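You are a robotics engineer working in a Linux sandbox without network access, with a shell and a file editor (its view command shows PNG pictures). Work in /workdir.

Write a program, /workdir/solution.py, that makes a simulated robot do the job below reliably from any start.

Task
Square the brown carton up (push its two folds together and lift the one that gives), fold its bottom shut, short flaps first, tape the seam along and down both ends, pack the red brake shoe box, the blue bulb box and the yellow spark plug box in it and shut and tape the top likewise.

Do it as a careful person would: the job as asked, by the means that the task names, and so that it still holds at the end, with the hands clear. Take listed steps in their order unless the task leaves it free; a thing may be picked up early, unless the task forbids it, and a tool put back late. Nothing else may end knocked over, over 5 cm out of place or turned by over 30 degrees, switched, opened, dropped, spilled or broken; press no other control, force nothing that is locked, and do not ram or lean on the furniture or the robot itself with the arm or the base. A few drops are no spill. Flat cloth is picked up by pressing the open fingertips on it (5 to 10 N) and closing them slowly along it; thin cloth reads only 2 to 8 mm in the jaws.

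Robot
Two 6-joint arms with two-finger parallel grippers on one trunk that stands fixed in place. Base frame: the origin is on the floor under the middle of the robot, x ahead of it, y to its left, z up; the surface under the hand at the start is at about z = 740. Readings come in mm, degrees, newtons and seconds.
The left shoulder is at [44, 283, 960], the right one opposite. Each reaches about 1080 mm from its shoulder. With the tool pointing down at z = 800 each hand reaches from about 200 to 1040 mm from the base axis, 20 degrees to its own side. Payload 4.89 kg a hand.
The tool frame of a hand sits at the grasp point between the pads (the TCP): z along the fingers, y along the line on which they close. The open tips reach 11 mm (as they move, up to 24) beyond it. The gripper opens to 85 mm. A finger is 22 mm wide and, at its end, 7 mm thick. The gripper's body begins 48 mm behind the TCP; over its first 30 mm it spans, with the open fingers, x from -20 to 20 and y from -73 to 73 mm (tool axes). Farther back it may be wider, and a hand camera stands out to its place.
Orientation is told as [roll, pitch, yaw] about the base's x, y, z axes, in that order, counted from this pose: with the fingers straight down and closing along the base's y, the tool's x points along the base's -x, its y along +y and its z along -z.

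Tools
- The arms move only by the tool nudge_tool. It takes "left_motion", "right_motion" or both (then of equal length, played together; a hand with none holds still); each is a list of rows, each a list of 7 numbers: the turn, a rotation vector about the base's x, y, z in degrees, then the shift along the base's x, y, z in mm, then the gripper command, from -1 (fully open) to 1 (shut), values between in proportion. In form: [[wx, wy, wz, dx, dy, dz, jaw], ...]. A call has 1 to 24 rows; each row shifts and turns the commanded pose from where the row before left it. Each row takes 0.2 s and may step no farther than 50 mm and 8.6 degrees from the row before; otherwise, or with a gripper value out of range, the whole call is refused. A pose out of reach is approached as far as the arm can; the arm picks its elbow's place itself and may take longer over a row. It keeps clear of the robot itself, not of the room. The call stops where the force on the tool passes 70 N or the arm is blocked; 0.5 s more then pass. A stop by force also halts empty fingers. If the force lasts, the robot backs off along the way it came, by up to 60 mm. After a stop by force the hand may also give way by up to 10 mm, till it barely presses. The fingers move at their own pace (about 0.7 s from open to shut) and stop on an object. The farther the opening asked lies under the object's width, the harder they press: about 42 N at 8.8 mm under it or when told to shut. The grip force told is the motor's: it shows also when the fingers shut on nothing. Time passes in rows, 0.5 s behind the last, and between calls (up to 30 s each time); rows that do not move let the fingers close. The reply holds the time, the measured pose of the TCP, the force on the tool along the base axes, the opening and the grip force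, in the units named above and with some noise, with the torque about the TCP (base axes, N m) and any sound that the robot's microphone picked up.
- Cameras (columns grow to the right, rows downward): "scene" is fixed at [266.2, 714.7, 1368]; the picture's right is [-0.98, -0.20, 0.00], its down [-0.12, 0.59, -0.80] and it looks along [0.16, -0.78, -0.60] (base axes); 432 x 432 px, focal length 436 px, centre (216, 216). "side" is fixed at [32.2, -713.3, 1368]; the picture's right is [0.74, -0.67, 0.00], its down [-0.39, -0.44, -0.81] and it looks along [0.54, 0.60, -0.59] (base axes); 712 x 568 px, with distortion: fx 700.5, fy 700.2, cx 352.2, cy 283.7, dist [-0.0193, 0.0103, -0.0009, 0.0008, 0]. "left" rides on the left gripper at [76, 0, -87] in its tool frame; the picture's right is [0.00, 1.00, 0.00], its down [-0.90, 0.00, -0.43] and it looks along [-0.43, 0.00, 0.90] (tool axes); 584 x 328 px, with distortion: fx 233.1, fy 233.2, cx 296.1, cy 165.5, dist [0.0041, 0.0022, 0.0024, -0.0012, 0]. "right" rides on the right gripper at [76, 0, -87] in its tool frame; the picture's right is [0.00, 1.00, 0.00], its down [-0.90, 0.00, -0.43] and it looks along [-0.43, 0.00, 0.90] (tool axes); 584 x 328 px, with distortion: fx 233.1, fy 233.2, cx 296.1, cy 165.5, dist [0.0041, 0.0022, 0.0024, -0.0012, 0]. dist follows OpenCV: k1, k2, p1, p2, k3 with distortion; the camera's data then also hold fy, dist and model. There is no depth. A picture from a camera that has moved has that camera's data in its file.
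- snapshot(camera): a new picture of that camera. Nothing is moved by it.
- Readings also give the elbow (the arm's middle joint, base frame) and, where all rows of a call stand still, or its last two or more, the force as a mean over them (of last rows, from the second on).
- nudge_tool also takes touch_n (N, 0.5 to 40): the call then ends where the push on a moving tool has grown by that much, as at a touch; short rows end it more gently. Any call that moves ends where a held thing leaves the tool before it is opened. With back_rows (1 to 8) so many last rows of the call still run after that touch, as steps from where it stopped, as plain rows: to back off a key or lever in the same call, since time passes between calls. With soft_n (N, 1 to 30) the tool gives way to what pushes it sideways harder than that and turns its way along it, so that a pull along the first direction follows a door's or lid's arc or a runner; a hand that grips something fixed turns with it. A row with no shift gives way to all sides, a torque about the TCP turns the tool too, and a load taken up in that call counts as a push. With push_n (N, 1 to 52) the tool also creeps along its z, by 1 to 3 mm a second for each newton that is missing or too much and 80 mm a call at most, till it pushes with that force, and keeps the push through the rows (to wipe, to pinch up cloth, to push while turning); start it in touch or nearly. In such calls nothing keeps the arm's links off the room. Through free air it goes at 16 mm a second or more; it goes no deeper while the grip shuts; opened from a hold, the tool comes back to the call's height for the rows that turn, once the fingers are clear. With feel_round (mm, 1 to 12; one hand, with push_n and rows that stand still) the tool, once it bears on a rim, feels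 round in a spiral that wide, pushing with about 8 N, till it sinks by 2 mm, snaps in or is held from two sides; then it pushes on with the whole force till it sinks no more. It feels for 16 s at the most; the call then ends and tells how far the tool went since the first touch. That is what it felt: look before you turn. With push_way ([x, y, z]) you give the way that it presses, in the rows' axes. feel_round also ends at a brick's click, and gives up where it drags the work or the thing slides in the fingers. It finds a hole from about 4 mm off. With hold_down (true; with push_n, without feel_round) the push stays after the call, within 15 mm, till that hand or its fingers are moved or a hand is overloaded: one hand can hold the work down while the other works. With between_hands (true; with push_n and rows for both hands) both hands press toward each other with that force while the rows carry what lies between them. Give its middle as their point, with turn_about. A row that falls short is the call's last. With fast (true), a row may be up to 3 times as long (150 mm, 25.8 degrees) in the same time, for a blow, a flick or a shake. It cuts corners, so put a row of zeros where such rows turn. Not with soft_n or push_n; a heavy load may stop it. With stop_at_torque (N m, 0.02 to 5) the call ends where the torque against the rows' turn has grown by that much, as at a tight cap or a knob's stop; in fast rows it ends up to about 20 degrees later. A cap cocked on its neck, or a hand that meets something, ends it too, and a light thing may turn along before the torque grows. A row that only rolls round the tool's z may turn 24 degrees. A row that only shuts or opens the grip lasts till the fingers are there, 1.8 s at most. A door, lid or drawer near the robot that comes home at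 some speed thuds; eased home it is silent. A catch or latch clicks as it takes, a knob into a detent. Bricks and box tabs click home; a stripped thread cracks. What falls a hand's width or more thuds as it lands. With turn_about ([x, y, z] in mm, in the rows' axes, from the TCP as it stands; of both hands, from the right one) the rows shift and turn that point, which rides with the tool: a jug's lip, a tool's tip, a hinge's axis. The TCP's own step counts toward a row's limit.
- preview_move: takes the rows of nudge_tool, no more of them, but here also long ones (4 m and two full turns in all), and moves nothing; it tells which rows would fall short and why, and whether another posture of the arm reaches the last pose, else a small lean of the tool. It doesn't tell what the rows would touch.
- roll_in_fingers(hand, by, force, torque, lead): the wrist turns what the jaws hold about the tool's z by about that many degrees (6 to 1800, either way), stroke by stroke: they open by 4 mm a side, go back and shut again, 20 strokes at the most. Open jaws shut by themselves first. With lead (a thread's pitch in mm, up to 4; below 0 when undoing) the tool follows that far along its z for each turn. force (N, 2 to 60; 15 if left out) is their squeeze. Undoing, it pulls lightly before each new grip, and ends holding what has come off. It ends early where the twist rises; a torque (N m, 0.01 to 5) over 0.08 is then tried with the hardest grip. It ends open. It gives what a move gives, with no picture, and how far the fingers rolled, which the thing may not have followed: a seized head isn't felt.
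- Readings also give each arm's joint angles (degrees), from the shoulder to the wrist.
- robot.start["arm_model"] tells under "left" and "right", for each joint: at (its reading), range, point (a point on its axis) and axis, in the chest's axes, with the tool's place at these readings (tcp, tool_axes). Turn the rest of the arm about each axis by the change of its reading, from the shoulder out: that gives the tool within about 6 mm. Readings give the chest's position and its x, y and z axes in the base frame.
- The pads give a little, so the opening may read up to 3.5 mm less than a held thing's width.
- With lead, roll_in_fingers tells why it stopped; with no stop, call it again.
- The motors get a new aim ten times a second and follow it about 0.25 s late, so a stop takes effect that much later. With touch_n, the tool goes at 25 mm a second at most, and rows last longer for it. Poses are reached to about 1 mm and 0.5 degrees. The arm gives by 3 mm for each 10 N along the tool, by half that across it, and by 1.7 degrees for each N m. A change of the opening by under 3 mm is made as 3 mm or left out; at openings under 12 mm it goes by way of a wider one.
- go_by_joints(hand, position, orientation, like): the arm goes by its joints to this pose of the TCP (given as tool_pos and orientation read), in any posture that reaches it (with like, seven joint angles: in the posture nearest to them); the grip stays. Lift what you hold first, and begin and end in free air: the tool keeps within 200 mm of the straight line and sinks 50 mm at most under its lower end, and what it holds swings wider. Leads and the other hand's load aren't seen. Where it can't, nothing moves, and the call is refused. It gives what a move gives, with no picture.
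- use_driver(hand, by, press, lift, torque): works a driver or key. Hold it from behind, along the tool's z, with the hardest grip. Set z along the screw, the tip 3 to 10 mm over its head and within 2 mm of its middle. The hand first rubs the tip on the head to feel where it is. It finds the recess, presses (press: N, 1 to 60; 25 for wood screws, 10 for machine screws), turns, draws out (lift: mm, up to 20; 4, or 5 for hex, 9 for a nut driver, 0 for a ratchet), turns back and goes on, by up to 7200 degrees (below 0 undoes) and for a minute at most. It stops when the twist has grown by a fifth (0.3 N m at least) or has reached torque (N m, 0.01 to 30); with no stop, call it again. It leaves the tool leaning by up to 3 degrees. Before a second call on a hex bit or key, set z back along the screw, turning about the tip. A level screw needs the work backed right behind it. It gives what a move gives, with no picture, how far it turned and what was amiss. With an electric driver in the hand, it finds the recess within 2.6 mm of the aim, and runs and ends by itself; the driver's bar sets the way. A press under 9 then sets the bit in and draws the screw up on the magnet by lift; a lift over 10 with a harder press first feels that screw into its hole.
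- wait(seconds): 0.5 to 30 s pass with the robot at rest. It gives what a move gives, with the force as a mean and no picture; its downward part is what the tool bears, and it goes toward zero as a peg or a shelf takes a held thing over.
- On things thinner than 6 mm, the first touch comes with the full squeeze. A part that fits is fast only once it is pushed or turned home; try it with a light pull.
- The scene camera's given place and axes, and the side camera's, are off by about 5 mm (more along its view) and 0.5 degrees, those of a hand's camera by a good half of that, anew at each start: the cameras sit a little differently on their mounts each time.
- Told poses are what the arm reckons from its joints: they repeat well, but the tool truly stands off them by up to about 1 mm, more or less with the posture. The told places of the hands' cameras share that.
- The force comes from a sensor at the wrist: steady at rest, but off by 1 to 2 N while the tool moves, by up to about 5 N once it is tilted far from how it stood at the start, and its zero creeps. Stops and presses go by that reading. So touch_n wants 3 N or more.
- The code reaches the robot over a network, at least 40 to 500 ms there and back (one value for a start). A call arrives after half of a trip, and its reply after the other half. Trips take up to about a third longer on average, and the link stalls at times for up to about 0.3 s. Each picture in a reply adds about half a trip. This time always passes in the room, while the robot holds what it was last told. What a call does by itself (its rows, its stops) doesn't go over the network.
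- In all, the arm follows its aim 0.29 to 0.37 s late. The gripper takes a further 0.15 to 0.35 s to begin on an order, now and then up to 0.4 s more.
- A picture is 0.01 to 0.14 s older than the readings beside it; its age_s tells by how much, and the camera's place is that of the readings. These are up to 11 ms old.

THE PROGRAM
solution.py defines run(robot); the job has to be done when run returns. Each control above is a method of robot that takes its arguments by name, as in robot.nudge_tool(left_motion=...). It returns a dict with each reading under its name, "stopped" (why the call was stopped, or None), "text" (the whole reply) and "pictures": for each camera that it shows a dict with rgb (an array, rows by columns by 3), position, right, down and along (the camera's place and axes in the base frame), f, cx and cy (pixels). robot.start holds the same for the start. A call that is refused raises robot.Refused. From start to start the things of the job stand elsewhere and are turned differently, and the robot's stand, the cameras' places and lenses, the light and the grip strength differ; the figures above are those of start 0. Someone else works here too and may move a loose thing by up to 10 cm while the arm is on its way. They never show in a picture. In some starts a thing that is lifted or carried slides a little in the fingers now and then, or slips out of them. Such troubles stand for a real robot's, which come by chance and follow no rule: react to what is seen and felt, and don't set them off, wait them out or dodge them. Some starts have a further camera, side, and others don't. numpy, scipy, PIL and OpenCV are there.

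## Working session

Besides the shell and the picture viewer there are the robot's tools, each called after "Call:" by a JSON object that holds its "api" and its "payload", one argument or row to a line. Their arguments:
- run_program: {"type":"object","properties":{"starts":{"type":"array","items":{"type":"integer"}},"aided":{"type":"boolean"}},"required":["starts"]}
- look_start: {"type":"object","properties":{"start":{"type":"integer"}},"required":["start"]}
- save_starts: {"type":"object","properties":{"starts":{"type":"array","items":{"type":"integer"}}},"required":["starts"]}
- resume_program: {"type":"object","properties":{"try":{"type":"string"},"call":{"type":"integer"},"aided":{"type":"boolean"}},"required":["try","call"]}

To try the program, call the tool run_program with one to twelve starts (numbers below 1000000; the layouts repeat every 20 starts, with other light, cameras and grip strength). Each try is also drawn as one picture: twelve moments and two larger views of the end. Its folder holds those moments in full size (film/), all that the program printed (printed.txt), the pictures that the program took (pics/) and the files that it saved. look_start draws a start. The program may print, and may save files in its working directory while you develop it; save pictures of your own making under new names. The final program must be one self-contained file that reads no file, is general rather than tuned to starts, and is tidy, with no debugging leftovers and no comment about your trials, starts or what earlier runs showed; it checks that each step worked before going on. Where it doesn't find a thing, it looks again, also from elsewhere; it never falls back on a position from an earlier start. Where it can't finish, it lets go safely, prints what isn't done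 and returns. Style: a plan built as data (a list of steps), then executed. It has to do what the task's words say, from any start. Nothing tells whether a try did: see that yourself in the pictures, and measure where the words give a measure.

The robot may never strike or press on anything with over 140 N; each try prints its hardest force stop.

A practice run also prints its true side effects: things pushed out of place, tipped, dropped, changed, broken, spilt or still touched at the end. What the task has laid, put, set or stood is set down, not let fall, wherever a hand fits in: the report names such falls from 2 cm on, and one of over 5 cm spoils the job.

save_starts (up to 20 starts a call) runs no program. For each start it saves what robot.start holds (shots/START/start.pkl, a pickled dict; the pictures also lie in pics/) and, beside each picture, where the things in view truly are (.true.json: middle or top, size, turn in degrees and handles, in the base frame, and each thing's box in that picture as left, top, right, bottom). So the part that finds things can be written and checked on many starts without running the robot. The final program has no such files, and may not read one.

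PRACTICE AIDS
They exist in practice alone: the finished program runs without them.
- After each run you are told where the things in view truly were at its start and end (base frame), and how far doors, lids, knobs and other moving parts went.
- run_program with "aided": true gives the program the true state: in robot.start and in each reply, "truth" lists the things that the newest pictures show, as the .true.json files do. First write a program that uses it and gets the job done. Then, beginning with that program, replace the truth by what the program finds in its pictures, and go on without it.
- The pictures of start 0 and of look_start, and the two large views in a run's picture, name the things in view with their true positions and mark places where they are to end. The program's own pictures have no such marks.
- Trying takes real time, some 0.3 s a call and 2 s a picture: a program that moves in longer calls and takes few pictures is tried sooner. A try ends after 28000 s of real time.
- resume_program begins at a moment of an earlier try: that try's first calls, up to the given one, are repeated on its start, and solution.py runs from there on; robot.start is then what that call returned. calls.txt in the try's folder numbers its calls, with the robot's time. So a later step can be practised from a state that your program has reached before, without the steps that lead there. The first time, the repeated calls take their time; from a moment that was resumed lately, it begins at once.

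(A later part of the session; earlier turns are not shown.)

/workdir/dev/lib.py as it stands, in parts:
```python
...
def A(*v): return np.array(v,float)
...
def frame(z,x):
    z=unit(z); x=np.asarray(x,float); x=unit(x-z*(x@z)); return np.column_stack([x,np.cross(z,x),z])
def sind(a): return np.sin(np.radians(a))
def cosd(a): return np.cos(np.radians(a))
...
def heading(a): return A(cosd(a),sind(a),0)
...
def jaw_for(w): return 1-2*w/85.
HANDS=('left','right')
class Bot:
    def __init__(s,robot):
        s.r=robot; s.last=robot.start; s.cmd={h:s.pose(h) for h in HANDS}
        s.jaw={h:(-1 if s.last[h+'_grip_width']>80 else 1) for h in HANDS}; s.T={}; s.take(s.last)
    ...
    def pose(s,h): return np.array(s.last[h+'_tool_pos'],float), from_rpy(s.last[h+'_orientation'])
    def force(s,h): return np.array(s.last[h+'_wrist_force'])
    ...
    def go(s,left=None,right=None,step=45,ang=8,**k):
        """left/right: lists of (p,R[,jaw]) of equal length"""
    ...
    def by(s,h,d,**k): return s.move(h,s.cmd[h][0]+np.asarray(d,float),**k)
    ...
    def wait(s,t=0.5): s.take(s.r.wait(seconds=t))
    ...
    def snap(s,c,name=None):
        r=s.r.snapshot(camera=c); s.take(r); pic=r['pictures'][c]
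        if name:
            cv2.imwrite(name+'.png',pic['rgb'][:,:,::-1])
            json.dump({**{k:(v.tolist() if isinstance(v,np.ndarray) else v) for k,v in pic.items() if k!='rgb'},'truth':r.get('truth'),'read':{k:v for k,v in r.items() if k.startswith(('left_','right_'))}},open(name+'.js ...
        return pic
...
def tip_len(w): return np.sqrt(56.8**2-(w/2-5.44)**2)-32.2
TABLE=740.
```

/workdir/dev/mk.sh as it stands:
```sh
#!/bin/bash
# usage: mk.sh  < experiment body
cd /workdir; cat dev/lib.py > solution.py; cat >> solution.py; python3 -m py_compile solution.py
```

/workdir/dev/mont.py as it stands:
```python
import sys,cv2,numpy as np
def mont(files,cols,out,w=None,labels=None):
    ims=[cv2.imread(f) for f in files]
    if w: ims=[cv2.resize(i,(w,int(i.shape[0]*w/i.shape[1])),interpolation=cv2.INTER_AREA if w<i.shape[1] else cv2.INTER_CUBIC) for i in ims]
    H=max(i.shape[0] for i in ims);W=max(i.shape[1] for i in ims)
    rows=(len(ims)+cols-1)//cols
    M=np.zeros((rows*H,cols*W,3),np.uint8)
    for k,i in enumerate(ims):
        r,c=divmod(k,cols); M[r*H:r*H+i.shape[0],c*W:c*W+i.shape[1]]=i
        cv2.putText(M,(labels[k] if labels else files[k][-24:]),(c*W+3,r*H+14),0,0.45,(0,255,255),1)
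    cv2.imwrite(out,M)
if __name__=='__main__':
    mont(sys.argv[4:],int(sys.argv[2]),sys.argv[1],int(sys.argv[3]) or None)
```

Call:
{"api": "run_program", "payload": {
  "starts": [0],
  "aided": true
}}

```text
start 0: the program ran to its end; ended at 32 s after 25 calls; force stops 2, the hardest at 81 N; side effects: none; picture: runs/004_start0/film.png
truly, at the start (base frame, mm): brown carton middle [386.0, -152.0, 742.0], turned -63.0 degrees; red brake shoe box middle [491.0, 324.0, 776.0], turned 26.0 degrees; brown carton inside top [347.0, -172.0, 828.0], turned -63.0 degrees; blue bulb box middle [524.0, 240.0, 780.0], turned 22.0 degrees; yellow spark plug box middle [556.0, 162.0, 771.0], turned 19.0 degrees; spares board middle [524.0, 240.0, 749.0], turned 22.0 degrees; water tub middle [816.0, 300.0, 767.0], turned -90.0 degrees; brown carton back top flap middle [547.0, -261.0, 752.0], turned to 0.0 degrees (shut 90.0, open 0.0); carton leaflet middle [819.0, -310.0, 873.0], turned -111.0 degrees; brown carton back wall middle [464.0, -303.0, 752.0], turned to 178.0 degrees (shut 90.0, open 0.0); brown carton front top flap middle [470.0, -109.0, 742.0], turned to 0.0 degrees (shut 90.0, open 0.0); brown carton back bottom flap middle [380.0, -346.0, 752.0], turned to 0.0 degrees (shut 90.0, open 0.0); brown carton right bottom flap middle [399.0, -376.0, 745.0], turned to -0.0 degrees (shut 90.0, open 0.0); brown carton left top flap middle [450.0, -80.0, 749.0], turned to 0.0 degrees (shut 90.0, open 0.0); brown carton left wall middle [370.0, -121.0, 749.0], turned to 2.0 degrees (shut 90.0, open 0.0); red tape gun middle [439.0, -561.0, 769.0], turned -3.0 degrees
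truly, at the end (base frame, mm): brown carton middle [379.0, -137.0, 742.0], turned -62.0 degrees; red brake shoe box middle [491.0, 324.0, 776.0], turned 26.0 degrees; brown carton inside top [339.0, -157.0, 828.0], turned -62.0 degrees; blue bulb box middle [524.0, 240.0, 780.0], turned 22.0 degrees; yellow spark plug box middle [556.0, 162.0, 771.0], turned 19.0 degrees; brown carton left wall middle [362.0, -105.0, 754.0], turned to 5.5 degrees (shut 90.0, open 0.0); brown carton left top flap middle [442.0, -63.0, 754.0], turned to -0.0 degrees (shut 90.0, open 0.0); brown carton left bottom flap middle [283.0, -147.0, 754.0], turned to -0.0 degrees (shut 90.0, open 0.0); brown carton front top flap middle [462.0, -93.0, 742.0], turned to 0.0 degrees (shut 90.0, open 0.0); brown carton front bottom flap middle [296.0, -180.0, 742.0], turned to 0.0 degrees (shut 90.0, open 0.0); red tape gun middle [439.0, -561.0, 769.0], turned -3.0 degrees; brown carton right wall middle [474.0, -318.0, 750.0], turned to 5.5 degrees (shut 90.0, open 0.0); brown carton right bottom flap middle [394.0, -360.0, 750.0], turned to -0.1 degrees (shut 90.0, open 0.0); brown carton right top flap middle [554.0, -276.0, 750.0], turned to -0.1 degrees (shut 90.0, open 0.0); brown carton back wall middle [457.0, -286.0, 762.0], turned to 174.5 degrees (shut 90.0, open 0.0); brown carton back bottom flap middle [374.0, -330.0, 762.0], turned to -0.0 degrees (shut 90.0, open 0.0)
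truly, parts that move: brown carton back top flap turns from 90 (shut) to 0 (open) degrees: 0 at the start, 0 to 0 on the way, -0 at the end; brown carton back wall turns from 90 (shut) to 0 (open) degrees: 178 at the start, 157.3 to 178 on the way, 174.5 at the end; brown carton front top flap turns from 90 (shut) to 0 (open) degrees: 0 at the start, 0 to 0 on the way, 0 at the end; brown carton back bottom flap turns from 90 (shut) to 0 (open) degrees: 0 at the start, 0 to 0 on the way, -0 at the end; brown carton right bottom flap turns from 90 (shut) to 0 (open) degrees: -0 at the start, -0.1 to -0 on the way, -0.1 at the end; brown carton left top flap turns from 90 (shut) to 0 (open) degrees: 0 at the start, 0 to 0 on the way, -0 at the end; brown carton left wall turns from 90 (shut) to 0 (open) degrees: 2 at the start, 2 to 22.7 on the way, 5.5 at the end; brown carton left bottom flap turns from 90 (shut) to 0 (open) degrees: 0 at the start, 0 to 0 on the way, -0 at the end
5.0, -149.0, 747.0] -63.0 3 {'btf': 0.0, 'bw': 178.0, 'ftf': 0.0, 'bbf': 0.0, 'rbf': -0.0, 'ltf': 0.0, 'lw': 2.0, 'lbf': 0.0, 'fbf': 0.0}
th20 t=15.9 | l p[325, -32, 761] e[-1.2, 2.6, 0.4] F[-5.2, 9.0, 2.1] M[0.14, 0.0, 0.01] w60.5 | r p[518, -414, 806] e[1.1, -3.6, 0.3] F[4.9, -10.7, 0.5] M[-0.07, -0.07, 0.06] w60.5 
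     [384.0, -147.0, 755.0] -63.0 6 {'btf': 0.0, 'bw': 178.0, 'ftf': 0.0, 'bbf': 0.0, 'rbf': -0.0, 'ltf': 0.0, 'lw': 2.0, 'lbf': 0.0, 'fbf': 0.0}
th45 t=18.8 | l p[320, -23, 760] e[-5.8, 11.1, -0.2] F[-18.0, 37.7, 11.1] M[0.5, 0.2, 0.06] w60.8 | r p[508, -391, 873] e[8.5, -15.2, 8.6] F[22.7, -46.9, 14.4] M[-0.65, -0.16, 0.3] w61.3 
     [378.0, -135.0, 774.0] -63.0 16 {'btf': 0.0, 'bw': 178.0, 'ftf': -0.0, 'bbf': 0.0, 'rbf': -0.0, 'ltf': 0.0, 'lw': 2.1, 'lbf': 0.0, 'fbf': 0.0}
th70 t=20.5 | l p[318, -19, 761] e[0.0, 0.0, 0.0] F[-3.1, 6.7, 2.6] M[0.1, 0.07, -0.05] w60.5 | r p[504, -382, 890] e[0.0, 0.0, 0.0] F[3.2, -6.2, 0.9] M[0.06, -0.04, -0.01] w60.5 stopped in row 5 (right hand): the force on the tool passed its limit at 81 N (the readings are from after the stop); the commanded pose is now the measured one
     [375.0, -130.0, 780.0] -63.0 18 {'btf': 0.0, 'bw': 177.9, 'ftf': -0.0, 'bbf': 0.0, 'rbf': -0.0, 'ltf': 0.0, 'lw': 2.1, 'lbf': 0.0, 'fbf': -0.0}
th90 t=22.0 | l p[316, -15, 760] e[0.0, 0.0, 0.0] F[-0.1, 0.0, 0.9] M[-0.07, -0.05, -0.03] w60.5 | r p[498, -367, 910] e[0.0, 0.0, 0.0] F[0.3, 0.3, 0.0] M[-0.08, 0.04, -0.01] w60.5 stopped in row 4 (right hand): the force on the tool passed its limit at 81 N (the readings are from after the stop); the commanded pose is now the measured one
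     [379.0, -137.0, 742.0] -62.0 0 {'btf': -0.0, 'bw': 174.5, 'ftf': 0.0, 'bbf': -0.0, 'rbf': -0.1, 'ltf': -0.0, 'lw': 5.5, 'lbf': -0.0, 'fbf': 0.0, 'rw': 5.5, 'rtf': -0.1}
back t=23.9 | l p[314, -13, 760] e[-1.5, 2.0, -0.1] F[-0.9, 0.1, 0.4] M[0.01, -0.14, -0.02] w60.5 | r p[518, -405, 911] e[1.4, -2.0, 0.9] F[-0.6, 0.3, 0.3] M[-0.06, -0.1, -0.01] w60.5 
     [379.0, -137.0, 742.0] -62.0 0 {'bw': 174.5, 'ftf': 0.0, 'bbf': -0.0, 'rbf': -0.1, 'ltf': -0.0, 'lw': 5.5, 'lbf': -0.0, 'fbf': 0.0, 'rw': 5.5, 'rtf': -0.1}
back t=31.9 | l p[314, -13, 760] e[-1.5, 2.0, -0.1] F[-1.0, 0.0, 0.3] M[0.03, -0.15, -0.02] w60.5 | r p[544, -458, 910] e[0.9, -1.9, 0.5] F[-0.8, 0.2, -0.1] M[-0.05, -0.11, 0.02] w60.5 
     [379.0, -137.0, 742.0] -62.0 0 {'bw': 174.5, 'ftf': 0.0, 'bbf': -0.0, 'rbf': -0.1, 'ltf': -0.0, 'lw': 5.5, 'lbf': -0.0, 'fbf': 0.0, 'rw': 5.5, 'rtf': -0.1}
```

```bash
cd /workdir; R=runs/004_start0; head -13 $R/printed.txt | cut -c1-200; python3 dev/mont.py /tmp/a.png 3 600 $R/a.png $R/t45.png $R/t70.png
```

```text
over t=3.9 | l p[320, -22, 909] e[0.3, -0.6, -0.1] F[-0.1, 0.3, 0.5] M[-0.04, 0.0, 0.0] w60.5 | r p[529, -434, 908] e[-0.7, -0.3, -0.9] F[-0.4, -0.3, 0.3] M[0.04, -0.04, 0.02] w60.5 
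down t=5.8 | l p[322, -27, 761] e[0.0, -0.2, 0.3] F[0.1, -0.6, 1.0] M[0.07, 0.04, 0.01] w60.5 | r p[527, -430, 760] e[-0.3, -0.5, -0.7] F[-0.3, -0.9, 0.4] M[0.12, -0.06, 0.0] w60.5 
in t=6.9 | l p[326, -34, 761] e[0.2, 0.3, 0.2] F[-0.8, 0.6, -0.7] M[-0.08, -0.08, 0.03] w60.5 | r p[524, -424, 760] e[-0.4, -0.6, -0.4] F[-0.2, -0.8, -0.1] M[0.11, -0.04, -0.01] w60.5 
s292 t=7.9 | l p[326, -34, 761] e[0.3, 0.2, 0.2] F[-0.7, 0.6, -0.4] M[-0.09, -0.06, 0.03] w60.5 | r p[524, -422, 760] e[0.0, -0.3, -0.4] F[-0.1, -1.1, -0.1] M[0.14, -0.02, 0.0] w60.5 
s290 t=9.0 | l p[326, -34, 761] e[0.3, 0.1, 0.2] F[-0.8, 0.5, -0.4] M[-0.06, -0.08, 0.04] w60.5 | r p[522, -421, 760] e[-0.5, -0.5, -0.4] F[0.3, -1.3, 0.1] M[0.12, 0.02, 0.01] w60.5 
s288 t=10.0 | l p[326, -34, 761] e[0.2, 0.3, 0.1] F[-0.8, 0.9, -0.5] M[-0.05, -0.03, 0.03] w60.5 | r p[522, -419, 760] e[-0.0, -0.4, -0.3] F[0.6, -1.9, -0.1] M[0.1, 0.02, 0.04] w60.5 
s286 t=11.1 | l p[326, -34, 760] e[-0.2, 0.9, -0.0] F[-2.4, 2.8, 0.1] M[0.08, -0.08, 0.0] w60.5 | r p[521, -418, 760] e[0.1, -1.4, -0.2] F[1.4, -4.0, -0.8] M[0.09, -0.04, 0.01] w60.5 
     [385.0, -149.0, 742.0] -63.0 0 {'btf': 0.0, 'bw': 178.0, 'ftf': 0.0, 'bbf': 0.0, 'rbf': -0.0, 'ltf': 0.0, 'lw': 2.0, 'lbf': 0.0, 'fbf': 0.0}
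th5 t=12.5 | l p[326, -34, 760] e[-0.2, 0.9, -0.0] F[-2.3, 3.4, 0.0] M[0.01, -0.05, 0.02] w60.5 | r p[521, -418, 766] e[0.4, -1.3, -0.6] F[0.9, -3.2, -1.1] M[-0.02, -0.1, 0.05] w60.5 
     [385.0, -149.0, 743.0] -63.0 1 {'btf': 0.0, 'bw': 178.0, 'ftf': 0.0, 'bbf': 0.0, 'rbf': -0.0, 'ltf': 0.0, 'lw': 2.0, 'lbf': 0.0, 'fbf': 0.0}
th10 t=14.0 | l p[326, -33, 760] e[-0.3, 1.2, -0.0] F[-3.1, 4.2, 0.5] M[0.02, -0.1, 0.03] w60.5 | r p[521, -417, 779] e[0.5, -1.7, -0.9] F[1.5, -4.4, -0.8] M[-0.03, -0.07, 0.05] w60.5 
     [385.0, -149.0, 747.0] -63.0 3 {'btf': 0.0, 'bw': 178.0, 'ftf': 0.0, 'bbf': 0.0, 'rbf': -0.0, 'ltf': 0.0, 'lw': 2.0, 'lbf': 0.0, 'fbf': 0.0}
th20 t=15.9 | l p[325, -32, 761] e[-1.2, 2.6, 0.4] F[-5.2, 9.0, 2.1] M[0.14, 0.0, 0.01] w60.5 | r p[518, -414, 806] e[1.1, -3.6, 0.3] F[4.9, -10.7, 0.5] M[-0.07, -0.07, 0.06] w60.5 
```

View /tmp/a.png

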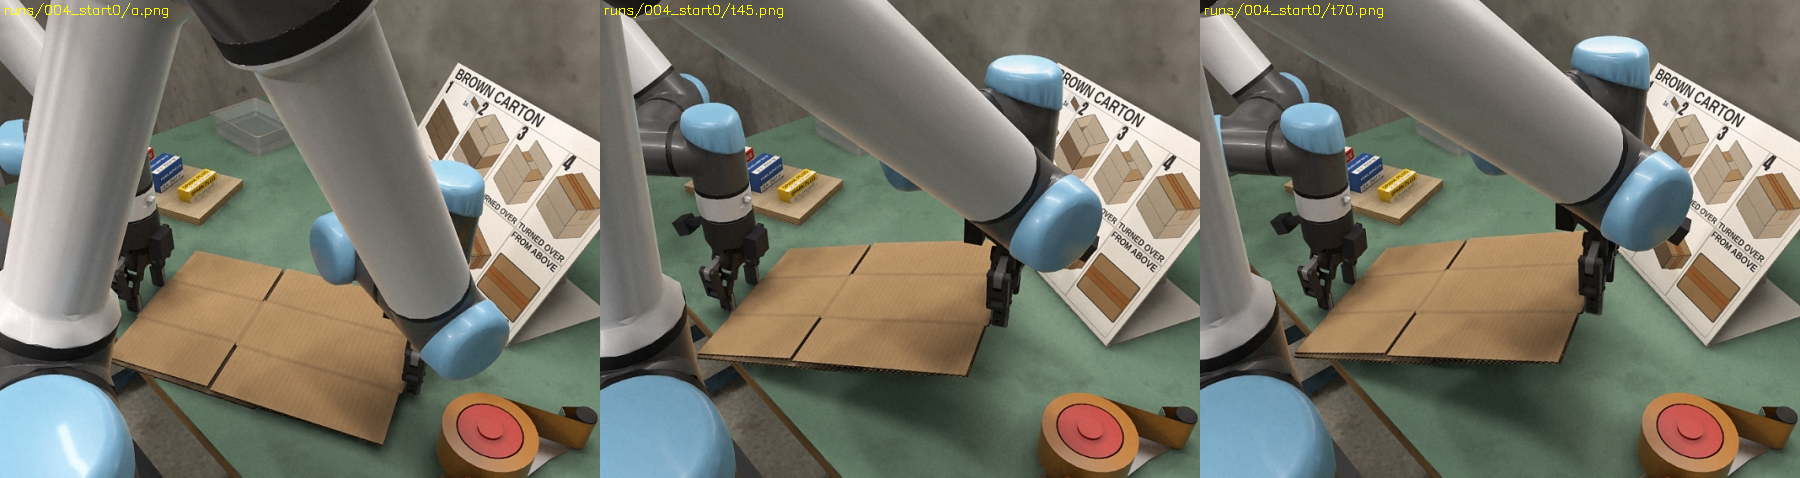

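```bash
cd /workdir; dev/mk.sh <<'EOF'
def run(robot):
    b=Bot(robot)
    c=b.T['brown carton']; u=heading(c['yaw']); v=np.cross(Z,u); O=A(*c['centre'][:2],TABLE)
    w=60; L=tip_len(w); j=jaw_for(w)
    def hand(side,s,z,t):
        R=frame(-Z*cosd(t)-side*u*sind(t),side*u)
        return (O+s*u+z*Z-R@A(-11,0,L),R,j)
    b.go(left=hand(-1,-135,150,0),right=hand(1,305,150,0))
    b.go(left=hand(-1,-132,12,0),right=hand(1,302,12,0),step=30)
    dz={}
    for h in HANDS:
        b.by(h,[0,0,-16],touch_n=4,step=3); dz[h]=b.pose(h)[0][2]-L-TABLE; b.by(h,[0,0,10])
    print(dz)
    t,za,zb=(6,3.7,9.4) if c['yaw']>-70 else (0,1,1)
    za+=dz['left']; zb+=dz['right']
    b.go(left=hand(-1,-130,za,t),right=hand(1,300,zb,t))
    b.go(left=hand(-1,-121,za,t),right=hand(1,290,zb,t),step=3)
    for k in np.arange(1,16,1.):
        b.go(left=hand(-1,-121+k,za,t),right=hand(1,290-k,zb,t)); f=b.force('right'); print(k,np.round([f@u,f[2],b.force('left')[2],(b.pose('right')[0]-b.pose('left')[0])@u],1))
        if k%3==0 or f@u>52: b.snap('side','a%d'%k); print(b.T['back wall']['now'],b.T['brown carton']['tilt'])
        if f@u>60: break
    b.snap('left','l'); b.snap('right','r')
EOF
```

```text
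(no output)
```

Call:
{"api": "run_program", "payload": {
  "starts": [0,12],
  "aided": true
}}

```text
start 0: the program ran to its end; ended at 32 s after 30 calls; force stops 0; side effects: spares carton is still touched; spares carton right is still touched; spares carton back is still touched; spares carton left is still touched; picture: runs/005_start0/film.png
truly, at the start (base frame, mm): brown carton middle [386.0, -152.0, 742.0], turned -63.0 degrees; red brake shoe box middle [491.0, 324.0, 776.0], turned 26.0 degrees; brown carton inside top [347.0, -172.0, 828.0], turned -63.0 degrees; blue bulb box middle [524.0, 240.0, 780.0], turned 22.0 degrees; yellow spark plug box middle [556.0, 162.0, 771.0], turned 19.0 degrees; spares board middle [524.0, 240.0, 749.0], turned 22.0 degrees; water tub middle [816.0, 300.0, 767.0], turned -90.0 degrees; brown carton back top flap middle [547.0, -261.0, 752.0], turned to 0.0 degrees (shut 90.0, open 0.0); carton leaflet middle [819.0, -310.0, 873.0], turned -111.0 degrees; brown carton back wall middle [464.0, -303.0, 752.0], turned to 178.0 degrees (shut 90.0, open 0.0); brown carton front top flap middle [470.0, -109.0, 742.0], turned to 0.0 degrees (shut 90.0, open 0.0); brown carton back bottom flap middle [380.0, -346.0, 752.0], turned to 0.0 degrees (shut 90.0, open 0.0); brown carton right bottom flap middle [399.0, -376.0, 745.0], turned to -0.0 degrees (shut 90.0, open 0.0); brown carton left top flap middle [450.0, -80.0, 749.0], turned to 0.0 degrees (shut 90.0, open 0.0); brown carton left wall middle [370.0, -121.0, 749.0], turned to 2.0 degrees (shut 90.0, open 0.0); red tape gun middle [439.0, -561.0, 769.0], turned -3.0 degrees
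truly, at the end (base frame, mm): brown carton middle [386.0, -152.0, 742.0], turned -63.0 degrees; red brake shoe box middle [491.0, 324.0, 776.0], turned 26.0 degrees; brown carton inside top [346.0, -172.0, 828.0], turned -63.0 degrees; blue bulb box middle [524.0, 240.0, 780.0], turned 22.0 degrees; yellow spark plug box middle [556.0, 162.0, 771.0], turned 19.0 degrees; brown carton left wall middle [370.0, -120.0, 750.0], turned to 3.2 degrees (shut 90.0, open 0.0); brown carton right wall middle [480.0, -334.0, 747.0], turned to 3.2 degrees (shut 90.0, open 0.0); brown carton left top flap middle [450.0, -79.0, 750.0], turned to 0.0 degrees (shut 90.0, open 0.0); brown carton left bottom flap middle [290.0, -161.0, 750.0], turned to 0.0 degrees (shut 90.0, open 0.0); brown carton back wall middle [463.0, -303.0, 755.0], turned to 176.8 degrees (shut 90.0, open 0.0); brown carton right bottom flap middle [399.0, -375.0, 746.0], turned to -0.0 degrees (shut 90.0, open 0.0); brown carton right top flap middle [560.0, -293.0, 747.0], turned to -0.0 degrees (shut 90.0, open 0.0); red tape gun middle [439.0, -561.0, 769.0], turned -3.0 degrees; brown carton back bottom flap middle [380.0, -346.0, 755.0], turned to 0.0 degrees (shut 90.0, open 0.0); brown carton front top flap middle [470.0, -109.0, 742.0], turned to 0.0 degrees (shut 90.0, open 0.0); brown carton front bottom flap middle [303.0, -194.0, 742.0], turned to 0.0 degrees (shut 90.0, open 0.0)
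truly, parts that move: brown carton back top flap turns from 90 (shut) to 0 (open) degrees: 0 at the start, 0 to 0 on the way, 0 at the end; brown carton back wall turns from 90 (shut) to 0 (open) degrees: 178 at the start, 176.8 to 178 on the way, 176.8 at the end; brown carton front top flap turns from 90 (shut) to 0 (open) degrees: 0 at the start, 0 to 0 on the way, 0 at the end; brown carton back bottom flap turns from 90 (shut) to 0 (open) degrees: 0 at the start, 0 to 0 on the way, 0 at the end; brown carton right bottom flap turns from 90 (shut) to 0 (open) degrees: -0 at the start, -0 to -0 on the way, -0 at the end; brown carton left top flap turns from 90 (shut) to 0 (open) degrees: 0 at the start, 0 to 0 on the way, 0 at the end; brown carton left wall turns from 90 (shut) to 0 (open) degrees: 2 at the start, 2 to 3.2 on the way, 3.2 at the end; brown carton left bottom flap turns from 90 (shut) to 0 (open) degrees: 0 at the start, 0 to 0 on the way, 0 at the end
{'left': np.float64(-0.5156850974386771), 'right': np.float64(-0.3156850974386316)}
1.0 [ 1.100e+00 -8.000e-01 -3.000e-01  4.355e+02]
2.0 [ 3.400e+00 -9.000e-01 -2.000e-01  4.347e+02]
3.0 [  6.7  -1.1   1.3 434.4]
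178.0 0
4.0 [  9.7  -0.5   1.  434.3]
5.0 [ 11.4  -1.    2.5 434. ]
6.0 [ 15.3  -0.5   3.  433.8]
177.8 0
7.0 [ 18.5  -0.9   3.4 433.7]
8.0 [ 18.9  -0.7   4.1 433.4]
9.0 [ 23.9   0.    4.9 432.9]
177.4 0
10.0 [ 27.1  -0.6   6.1 432.7]
11.0 [ 27.6  -0.5   6.8 432.7]
12.0 [ 3.310e+01 -1.000e-01  6.900e+00  4.326e+02]
177.4 0
13.0 [ 36.    0.    7.  432.3]
14.0 [ 39.1   0.5   8.4 432.4]
15.0 [4.240e+01 2.000e-01 8.800e+00 4.322e+02]
176.8 0

start 12: the program ran to its end; ended at 35 s after 30 calls; force stops 0; side effects: spares carton is still touched; spares carton right is still touched; spares carton back is still touched; spares carton left is still touched; picture: runs/005_start12/film.png
truly, at the start (base frame, mm): brown carton middle [472.0, -182.0, 742.0], turned -88.0 degrees; red brake shoe box middle [370.0, 128.0, 776.0], turned 127.0 degrees; brown carton inside top [428.0, -184.0, 828.0], turned -88.0 degrees; blue bulb box middle [445.0, 178.0, 780.0], turned 124.0 degrees; yellow spark plug box middle [516.0, 225.0, 771.0], turned 121.0 degrees; spares board middle [445.0, 178.0, 749.0], turned 124.0 degrees; brown carton back top flap middle [572.0, -349.0, 752.0], turned to 0.0 degrees (shut 90.0, open 0.0); brown carton back wall middle [479.0, -352.0, 752.0], turned to 178.0 degrees (shut 90.0, open 0.0); brown carton back bottom flap middle [385.0, -355.0, 752.0], turned to 0.0 degrees (shut 90.0, open 0.0); brown carton front top flap middle [566.0, -179.0, 742.0], turned to 0.0 degrees (shut 90.0, open 0.0); brown carton left top flap middle [561.0, -144.0, 749.0], turned to 0.0 degrees (shut 90.0, open 0.0); brown carton left wall middle [471.0, -147.0, 749.0], turned to 2.0 degrees (shut 90.0, open 0.0); brown carton front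 bottom flap middle [379.0, -186.0, 742.0], turned to 0.0 degrees (shut 90.0, open 0.0); brown carton left bottom flap middle [381.0, -150.0, 749.0], turned to 0.0 degrees (shut 90.0, open 0.0); water tub middle [816.0, 250.0, 767.0], turned -90.0 degrees; red tape gun middle [461.0, -590.0, 769.0], turned 0.0 degrees
truly, at the end (base frame, mm): brown carton middle [473.0, -181.0, 742.0], turned -88.0 degrees; red brake shoe box middle [370.0, 128.0, 776.0], turned 127.0 degrees; brown carton inside top [429.0, -183.0, 828.0], turned -88.0 degrees; blue bulb box middle [445.0, 178.0, 780.0], turned 124.0 degrees; yellow spark plug box middle [516.0, 225.0, 771.0], turned 121.0 degrees; brown carton left wall middle [472.0, -146.0, 750.0], turned to 2.8 degrees (shut 90.0, open 0.0); brown carton right wall middle [481.0, -386.0, 746.0], turned to 2.8 degrees (shut 90.0, open 0.0); red tape gun middle [461.0, -590.0, 769.0], turned 0.0 degrees; brown carton left bottom flap middle [382.0, -149.0, 750.0], turned to 0.0 degrees (shut 90.0, open 0.0); brown carton back wall middle [480.0, -350.0, 754.0], turned to 177.2 degrees (shut 90.0, open 0.0); brown carton right bottom flap middle [392.0, -389.0, 746.0], turned to -0.0 degrees (shut 90.0, open 0.0); brown carton left top flap middle [562.0, -142.0, 750.0], turned to 0.0 degrees (shut 90.0, open 0.0); brown carton right top flap middle [571.0, -382.0, 746.0], turned to -0.0 degrees (shut 90.0, open 0.0); brown carton back bottom flap middle [386.0, -354.0, 754.0], turned to 0.0 degrees (shut 90.0, open 0.0); brown carton front bottom flap middle [380.0, -184.0, 742.0], turned to 0.0 degrees (shut 90.0, open 0.0); brown carton back top flap middle [574.0, -347.0, 754.0], turned to 0.0 degrees (shut 90.0, open 0.0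)
truly, parts that move: brown carton back top flap turns from 90 (shut) to 0 (open) degrees: 0 at the start, 0 to 0 on the way, 0 at the end; brown carton back wall turns from 90 (shut) to 0 (open) degrees: 178 at the start, 177.2 to 178 on the way, 177.2 at the end; brown carton back bottom flap turns from 90 (shut) to 0 (open) degrees: 0 at the start, 0 to 0 on the way, 0 at the end; brown carton front top flap turns from 90 (shut) to 0 (open) degrees: 0 at the start, 0 to 0 on the way, 0 at the end; brown carton left top flap turns from 90 (shut) to 0 (open) degrees: 0 at the start, 0 to 0 on the way, 0 at the end; brown carton left wall turns from 90 (shut) to 0 (open) degrees: 2 at the start, 2 to 2.8 on the way, 2.8 at the end; brown carton front bottom flap turns from 90 (shut) to 0 (open) degrees: 0 at the start, 0 to 0 on the way, 0 at the end; brown carton left bottom flap turns from 90 (shut) to 0 (open) degrees: 0 at the start, 0 to 0 on the way, 0 at the end
{'left': np.float64(-0.3156850974386316), 'right': np.float64(-0.41568509743865434)}
1.0 [ 1.400e+00 -2.000e-01  3.000e-01  4.318e+02]
2.0 [ 4.500e+00 -9.000e-01  1.000e-01  4.316e+02]
3.0 [ 5.000e+00 -9.000e-01  4.000e-01  4.315e+02]
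178.0 0
4.0 [  9.   -0.7   1.4 431.4]
5.0 [ 1.190e+01 -2.000e-01  1.900e+00  4.312e+02]
6.0 [ 1.340e+01 -4.000e-01  1.800e+00  4.313e+02]
178.0 0
7.0 [ 1.740e+01 -1.000e-01  3.000e+00  4.309e+02]
8.0 [ 2.010e+01 -3.000e-01  3.500e+00  4.308e+02]
9.0 [ 2.400e+01 -1.000e-01  3.800e+00  4.308e+02]
177.6 0
10.0 [ 2.630e+01 -2.000e-01  4.400e+00  4.308e+02]
11.0 [2.880e+01 2.000e-01 5.200e+00 4.308e+02]
12.0 [ 33.2   0.5   5.3 430.6]
177.6 0
13.0 [3.570e+01 2.000e-01 5.600e+00 4.305e+02]
14.0 [ 40.3   0.5   5.8 430.5]
15.0 [4.250e+01 4.000e-01 6.500e+00 4.304e+02]
177.2 0
```

```bash
cd /workdir; dev/mk.sh <<'EOF'
def run(robot):
    b=Bot(robot)
    c=b.T['brown carton']; u=heading(c['yaw']); v=np.cross(Z,u); O=A(*c['centre'][:2],TABLE)
    w=60; L=tip_len(w); j=jaw_for(w)
    def hand(side,s,z,t):
        R=frame(-Z*cosd(t)-side*u*sind(t),side*u)
        return (O+s*u+z*Z-R@A(-11,0,L),R,j)
    def rep(tag):
        b.snap('side',tag); f=b.force('right'); print(tag,np.round([f@u,f[2],b.force('left')@u,b.force('left')[2]],1).tolist(),180-b.T['back wall']['now'],b.T['brown carton']['tilt'],np.round((A(*b.T['brown carton']['centre'])-O)@u),b.last['stopped'])
    b.go(left=hand(-1,-135,150,0),right=hand(1,305,150,0))
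    b.go(left=hand(-1,-132,1,0),right=hand(1,302,1,0),step=30)
    b.go(left=hand(-1,-121+16,1,0),right=hand(1,290-16,1,0),step=4); rep('p')
    def st(th):
        t=np.clip(th-55,0,60)
        ov=np.interp(th,[3,8,15,25],[16,16,8,0])
        return hand(-1,-121+ov+max(0,th-30)*0.0+22*sind(t)/np.tan(np.radians(max(th,30)))-np.interp(th,[20,70],[0,3]),1+22*sind(t),t),hand(1,120+170*cosd(th)-ov+3.5*sind(th)+max(0,th-90)*0.3,max(1,170*sind(th)-8-min(th,30)*0.3),0)
    th0=3
    for th in (6,10,15,25,45,70,90):
        S=[st(x) for x in np.linspace(th0,th,int((th-th0)/3)+2)[1:]]; th0=th
        b.go(left=[s[0] for s in S],right=[s[1] for s in S]); rep('t%d'%th)
    for th in (90,110,130):
        S=[st(x) for x in np.linspace(th0,th,int((th-th0)/3)+2)[1:]]
        b.go(left=[s[0] for s in S],right=[s[1] for s in S]); rep('t%d'%th)
        th0=th-60
        S=[st(x) for x in np.linspace(th,th0,20)[1:]]
        b.go(right=[s[1] for s in S]); rep('back%d'%th)
        b.wait(5); rep('w')
EOF
```

```text
(no output)
```

Call:
{"api": "run_program", "payload": {
  "starts": [0],
  "aided": true
}}

```text
start 0: the program crashed; ended at 8 s after 4 calls; force stops 0; side effects: spares carton is still touched; spares carton right is still touched; spares carton back is still touched; spares carton left is still touched; picture: runs/006_start0/film.png
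truly, at the start (base frame, mm): brown carton middle [386.0, -152.0, 742.0], turned -63.0 degrees; red brake shoe box middle [491.0, 324.0, 776.0], turned 26.0 degrees; brown carton inside top [347.0, -172.0, 828.0], turned -63.0 degrees; blue bulb box middle [524.0, 240.0, 780.0], turned 22.0 degrees; yellow spark plug box middle [556.0, 162.0, 771.0], turned 19.0 degrees; spares board middle [524.0, 240.0, 749.0], turned 22.0 degrees; water tub middle [816.0, 300.0, 767.0], turned -90.0 degrees; brown carton back top flap middle [547.0, -261.0, 752.0], turned to 0.0 degrees (shut 90.0, open 0.0); carton leaflet middle [819.0, -310.0, 873.0], turned -111.0 degrees; brown carton back wall middle [464.0, -303.0, 752.0], turned to 178.0 degrees (shut 90.0, open 0.0); brown carton front top flap middle [470.0, -109.0, 742.0], turned to 0.0 degrees (shut 90.0, open 0.0); brown carton back bottom flap middle [380.0, -346.0, 752.0], turned to 0.0 degrees (shut 90.0, open 0.0); brown carton right bottom flap middle [399.0, -376.0, 745.0], turned to -0.0 degrees (shut 90.0, open 0.0); brown carton left top flap middle [450.0, -80.0, 749.0], turned to 0.0 degrees (shut 90.0, open 0.0); brown carton left wall middle [370.0, -121.0, 749.0], turned to 2.0 degrees (shut 90.0, open 0.0); red tape gun middle [439.0, -561.0, 769.0], turned -3.0 degrees
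truly, at the end (base frame, mm): brown carton middle [387.0, -152.0, 742.0], turned -63.0 degrees; red brake shoe box middle [491.0, 324.0, 776.0], turned 26.0 degrees; brown carton inside top [347.0, -172.0, 828.0], turned -63.0 degrees; blue bulb box middle [524.0, 240.0, 780.0], turned 22.0 degrees; yellow spark plug box middle [556.0, 162.0, 771.0], turned 19.0 degrees; brown carton left wall middle [370.0, -120.0, 750.0], turned to 3.3 degrees (shut 90.0, open 0.0); brown carton right wall middle [480.0, -334.0, 747.0], turned to 3.3 degrees (shut 90.0, open 0.0); brown carton back wall middle [464.0, -302.0, 755.0], turned to 176.7 degrees (shut 90.0, open 0.0); brown carton left top flap middle [450.0, -79.0, 750.0], turned to 0.0 degrees (shut 90.0, open 0.0); brown carton left bottom flap middle [290.0, -161.0, 750.0], turned to 0.0 degrees (shut 90.0, open 0.0); brown carton right bottom flap middle [400.0, -375.0, 747.0], turned to -0.0 degrees (shut 90.0, open 0.0); brown carton right top flap middle [560.0, -293.0, 747.0], turned to -0.0 degrees (shut 90.0, open 0.0); red tape gun middle [439.0, -561.0, 769.0], turned -3.0 degrees; brown carton back bottom flap middle [381.0, -345.0, 755.0], turned to 0.0 degrees (shut 90.0, open 0.0); brown carton front top flap middle [470.0, -109.0, 742.0], turned to 0.0 degrees (shut 90.0, open 0.0); brown carton front bottom flap middle [303.0, -195.0, 742.0], turned to 0.0 degrees (shut 90.0, open 0.0)
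truly, parts that move: brown carton back top flap turns from 90 (shut) to 0 (open) degrees: 0 at the start, 0 to 0 on the way, 0 at the end; brown carton back wall turns from 90 (shut) to 0 (open) degrees: 178 at the start, 176.7 to 178 on the way, 176.7 at the end; brown carton front top flap turns from 90 (shut) to 0 (open) degrees: 0 at the start, 0 to 0 on the way, 0 at the end; brown carton back bottom flap turns from 90 (shut) to 0 (open) degrees: 0 at the start, 0 to 0 on the way, 0 at the end; brown carton right bottom flap turns from 90 (shut) to 0 (open) degrees: -0 at the start, -0 to -0 on the way, -0 at the end; brown carton left top flap turns from 90 (shut) to 0 (open) degrees: 0 at the start, 0 to 0 on the way, 0 at the end; brown carton left wall turns from 90 (shut) to 0 (open) degrees: 2 at the start, 2 to 3.3 on the way, 3.3 at the end; brown carton left bottom flap turns from 90 (shut) to 0 (open) degrees: 0 at the start, 0 to 0 on the way, 0 at the end
Traceback (most recent call last):
  File "solution.py", line 117, in run
    b.go(left=hand(-1,-121+16,1,0),right=hand(1,290-16,1,0),step=4); rep('p')
                                                                     ~~~^^^^^
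  File "solution.py", line 114, in rep
    b.snap('side',tag); f=b.force('right'); print(tag,np.round([f@u,f[2],b.force('left')@u,b.force('left')[2]],1).tolist(),180-b.T['back wall']['now'],b.T['brown carton']['tilt'],np.round((A(*b.T['brown carton']['centre'])-O)@u),b.last['stopped'])
                          ~~~~~~~^^^^^^^^^
  File "solution.py", line 56, in force
    def force(s,h): return np.array(s.last[h+'_wrist_force'])
                                    ~~~~~~^^^^^^^^^^^^^^^^^^
KeyError: 'right_wrist_force'
```

```bash
cd /workdir; sed -i "s/^        s.last=r$/        s.last={**s.last,**r,'stopped':r['stopped'] if 'left_tool_pos' in r else s.last['stopped']}/" dev/lib.py solution.py; sed -i "s/for k,v in r.items() if k.startswith/for k,v in s.last.items() if k.startswith/" dev/lib.py solution.py; grep -n "s.last=" solution.py
```

```text
50:        s.r=robot; s.last=robot.start; s.cmd={h:s.pose(h) for h in HANDS}
53:        s.last={**s.last,**r,'stopped':r['stopped'] if 'left_tool_pos' in r else s.last['stopped']}
```

Call:
{"api": "run_program", "payload": {
  "starts": [0],
  "aided": true
}}

```text
start 0: the program ran to its end; ended at 70 s after 38 calls; force stops 0; side effects: spares carton right is still touched; spares carton left is still touched; pressed on the robot itself with the arm or base; picture: runs/007_start0/film.png
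truly, at the start (base frame, mm): brown carton middle [386.0, -152.0, 742.0], turned -63.0 degrees; red brake shoe box middle [491.0, 324.0, 776.0], turned 26.0 degrees; brown carton inside top [347.0, -172.0, 828.0], turned -63.0 degrees; blue bulb box middle [524.0, 240.0, 780.0], turned 22.0 degrees; yellow spark plug box middle [556.0, 162.0, 771.0], turned 19.0 degrees; spares board middle [524.0, 240.0, 749.0], turned 22.0 degrees; water tub middle [816.0, 300.0, 767.0], turned -90.0 degrees; brown carton back top flap middle [547.0, -261.0, 752.0], turned to 0.0 degrees (shut 90.0, open 0.0); carton leaflet middle [819.0, -310.0, 873.0], turned -111.0 degrees; brown carton back wall middle [464.0, -303.0, 752.0], turned to 178.0 degrees (shut 90.0, open 0.0); brown carton front top flap middle [470.0, -109.0, 742.0], turned to 0.0 degrees (shut 90.0, open 0.0); brown carton back bottom flap middle [380.0, -346.0, 752.0], turned to 0.0 degrees (shut 90.0, open 0.0); brown carton right bottom flap middle [399.0, -376.0, 745.0], turned to -0.0 degrees (shut 90.0, open 0.0); brown carton left top flap middle [450.0, -80.0, 749.0], turned to 0.0 degrees (shut 90.0, open 0.0); brown carton left wall middle [370.0, -121.0, 749.0], turned to 2.0 degrees (shut 90.0, open 0.0); red tape gun middle [439.0, -561.0, 769.0], turned -3.0 degrees
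truly, at the end (base frame, mm): brown carton middle [387.0, -157.0, 759.0], turned -62.0 degrees; red brake shoe box middle [491.0, 324.0, 776.0], turned 26.0 degrees; blue bulb box middle [524.0, 240.0, 780.0], turned 22.0 degrees; yellow spark plug box middle [556.0, 162.0, 771.0], turned 19.0 degrees; brown carton left wall middle [311.0, -12.0, 849.0], turned to 129.2 degrees (shut 90.0, open 0.0); brown carton right wall middle [423.0, -225.0, 818.0], turned to 129.2 degrees (shut 90.0, open 0.0); brown carton left bottom flap middle [231.0, -54.0, 848.0], turned to 0.0 degrees (shut 90.0, open 0.0); brown carton left top flap middle [390.0, 30.0, 850.0], turned to 0.0 degrees (shut 90.0, open 0.0); brown carton right top flap middle [502.0, -183.0, 818.0], turned to -0.0 degrees (shut 90.0, open 0.0); brown carton right bottom flap middle [343.0, -267.0, 817.0], turned to -0.0 degrees (shut 90.0, open 0.0); brown carton back wall middle [346.0, -80.0, 908.0], turned to 50.9 degrees (shut 90.0, open 0.0); brown carton back bottom flap middle [263.0, -123.0, 907.0], turned to 0.0 degrees (shut 90.0, open 0.0); brown carton back top flap middle [429.0, -36.0, 908.0], turned to 0.0 degrees (shut 90.0, open 0.0); brown carton front top flap middle [470.0, -113.0, 759.0], turned to 0.1 degrees (shut 90.0, open 0.0); brown carton front bottom flap middle [304.0, -201.0, 758.0], turned to 0.3 degrees (shut 90.0, open 0.0); spares board middle [524.0, 240.0, 749.0], turned 22.0 degrees
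truly, parts that move: brown carton back top flap turns from 90 (shut) to 0 (open) degrees: 0 at the start, 0 to 0 on the way, 0 at the end; brown carton back wall turns from 90 (shut) to 0 (open) degrees: 178 at the start, 50.5 to 178 on the way, 50.9 at the end; brown carton front top flap turns from 90 (shut) to 0 (open) degrees: 0 at the start, 0 to 0.1 on the way, 0.1 at the end; brown carton back bottom flap turns from 90 (shut) to 0 (open) degrees: 0 at the start, 0 to 0 on the way, 0 at the end; brown carton right bottom flap turns from 90 (shut) to 0 (open) degrees: -0 at the start, -0 to -0 on the way, -0 at the end; brown carton left top flap turns from 90 (shut) to 0 (open) degrees: 0 at the start, 0 to 0 on the way, 0 at the end; brown carton left wall turns from 90 (shut) to 0 (open) degrees: 2 at the start, 2 to 129.5 on the way, 129.2 at the end; brown carton left bottom flap turns from 90 (shut) to 0 (open) degrees: 0 at the start, 0 to 0 on the way, 0 at the end
p [44.0, 1.1, -45.9, 13.0] 3.0 0 0.0 None
t6 [46.6, 2.1, -46.1, 12.8] 5.5 0 0.0 None
t10 [39.5, 4.1, -40.4, 10.5] 9.099999999999994 0 0.0 None
t15 [22.8, 2.5, -22.2, 5.9] 13.199999999999989 0 0.0 None
t25 [6.1, 0.0, -5.2, 0.6] 19.30000000000001 1 -2.0 None
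t45 [10.0, 5.4, -7.2, -0.7] 41.0 0 -4.0 None
t70 [2.9, 0.7, -2.7, -1.5] 70.6 1 -2.0 None
t90 [2.1, 0.6, -2.1, -1.4] 91.3 3 -5.0 None
t90 [1.5, -0.1, -1.5, -1.4] 91.4 3 -4.0 None
back90 [0.3, 0.6, -1.2, -0.2] 28.80000000000001 2 -4.0 None
w [0.4, 0.4, -0.9, -0.6] 28.80000000000001 2 -4.0 None
t110 [2.0, 0.7, -2.4, -1.1] 107.1 0 -1.0 None
back110 [-0.1, 0.2, -1.1, -0.2] 42.69999999999999 0 -8.0 None
w [0.1, 0.1, -0.8, -0.2] 42.69999999999999 0 -8.0 None
t130 [0.5, 1.5, -1.3, -1.8] 128.4 4 15.0 stopped in row 9 (left hand): the arm was blocked (forearm on the robot's body); the commanded pose is now the measured one
back130 [0.5, 0.0, -2.0, -1.9] 129.1 8 5.0 stopped in row 2 (left hand): the arm was blocked (forearm on the robot's body); the commanded pose is now the measured one
w [0.7, 0.3, -1.9, -1.8] 129.1 8 5.0 None
```

```bash
cd /workdir; cat > dev/e_over.py <<'EOF'
def run(robot):
    b=Bot(robot)
    c=b.T['brown carton']; u=heading(c['yaw']); v=np.cross(Z,u); O=A(*c['centre'][:2],TABLE)
    w=60; L=tip_len(w); j=jaw_for(w)
    def hand(side,s,z,t):
        R=frame(-Z*cosd(t)-side*u*sind(t),side*u)
        return (O+s*u+z*Z-R@A(-11,0,L),R,j)
    def rep(tag):
        f=b.force('right'); fl=b.force('left'); b.snap('scene',tag); print(tag,np.round([f@u,f[2],fl@u,fl[2]],1).tolist(),round(180-b.T['back wall']['now'],1),b.T['brown carton']['tilt'],np.round((A(*b.T['brown carton']['centre'])-O)@u),b.last['stopped'])
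    b.go(left=hand(-1,-135,150,0),right=hand(1,305,150,0))
    b.go(left=hand(-1,-132,1,0),right=hand(1,302,1,0),step=30)
    b.go(left=hand(-1,-121+16,1,0),right=hand(1,290-16,1,0),step=4)
    def st(th,first=True):
        t=np.clip(th-65,0,40)
        ov=np.interp(th,[3,8,15,25],[16,16,8,0])
        l=hand(-1,-121+ov+22*sind(t)/np.tan(np.radians(min(max(th,30),110)))-np.interp(th,[20,70],[0,3])-np.interp(th,[108,140],[0,170]),1+22*sind(t)+np.interp(th,[108,140],[0,60]),t)
        r=np.interp(th,[3,33,90],[162,152,150])
        if th<=90: return l,hand(1,120+170*cosd(th)-ov+3.5*sind(th),max(1,170*sind(th)-8-min(th,30)*0.3),0)
        return l,hand(1,120+153*cosd(th)+3.5*sind(th),153*sind(th)-3.5*cosd(th)+3.5*(th-90)/90,0)
    def sweep(a,c,hs=HANDS):
        S=[st(x) for x in np.linspace(a,c,int(abs(c-a)/3)+2)[1:]]
        b.go(**{h:[s[i] for s in S] for i,h in enumerate(HANDS) if h in hs})
    sweep(3,90); rep('t90'); sweep(90,20,['right']); b.by('right',u*30); rep('free90')
    sweep(20,105); rep('t105'); sweep(105,20,['right']); b.by('right',u*30); rep('free105')
    sweep(20,130); rep('t130'); sweep(130,20,['right']); b.by('right',u*30); rep('free130')
    b.go(left=st(90)[0]); sweep(20,90,['right']); sweep(90,150);rep('t150'); sweep(150,30,['right']); b.by('right',u*30); rep('free150')
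    b.go(left=st(90)[0]); sweep(30,90,['right']); sweep(90,172);rep('t172'); sweep(172,30,['right']); b.by('right',u*30); rep('free172')
    b.wait(20); rep('w')
EOF
dev/mk.sh < dev/e_over.py
```

```text
(no output)
```

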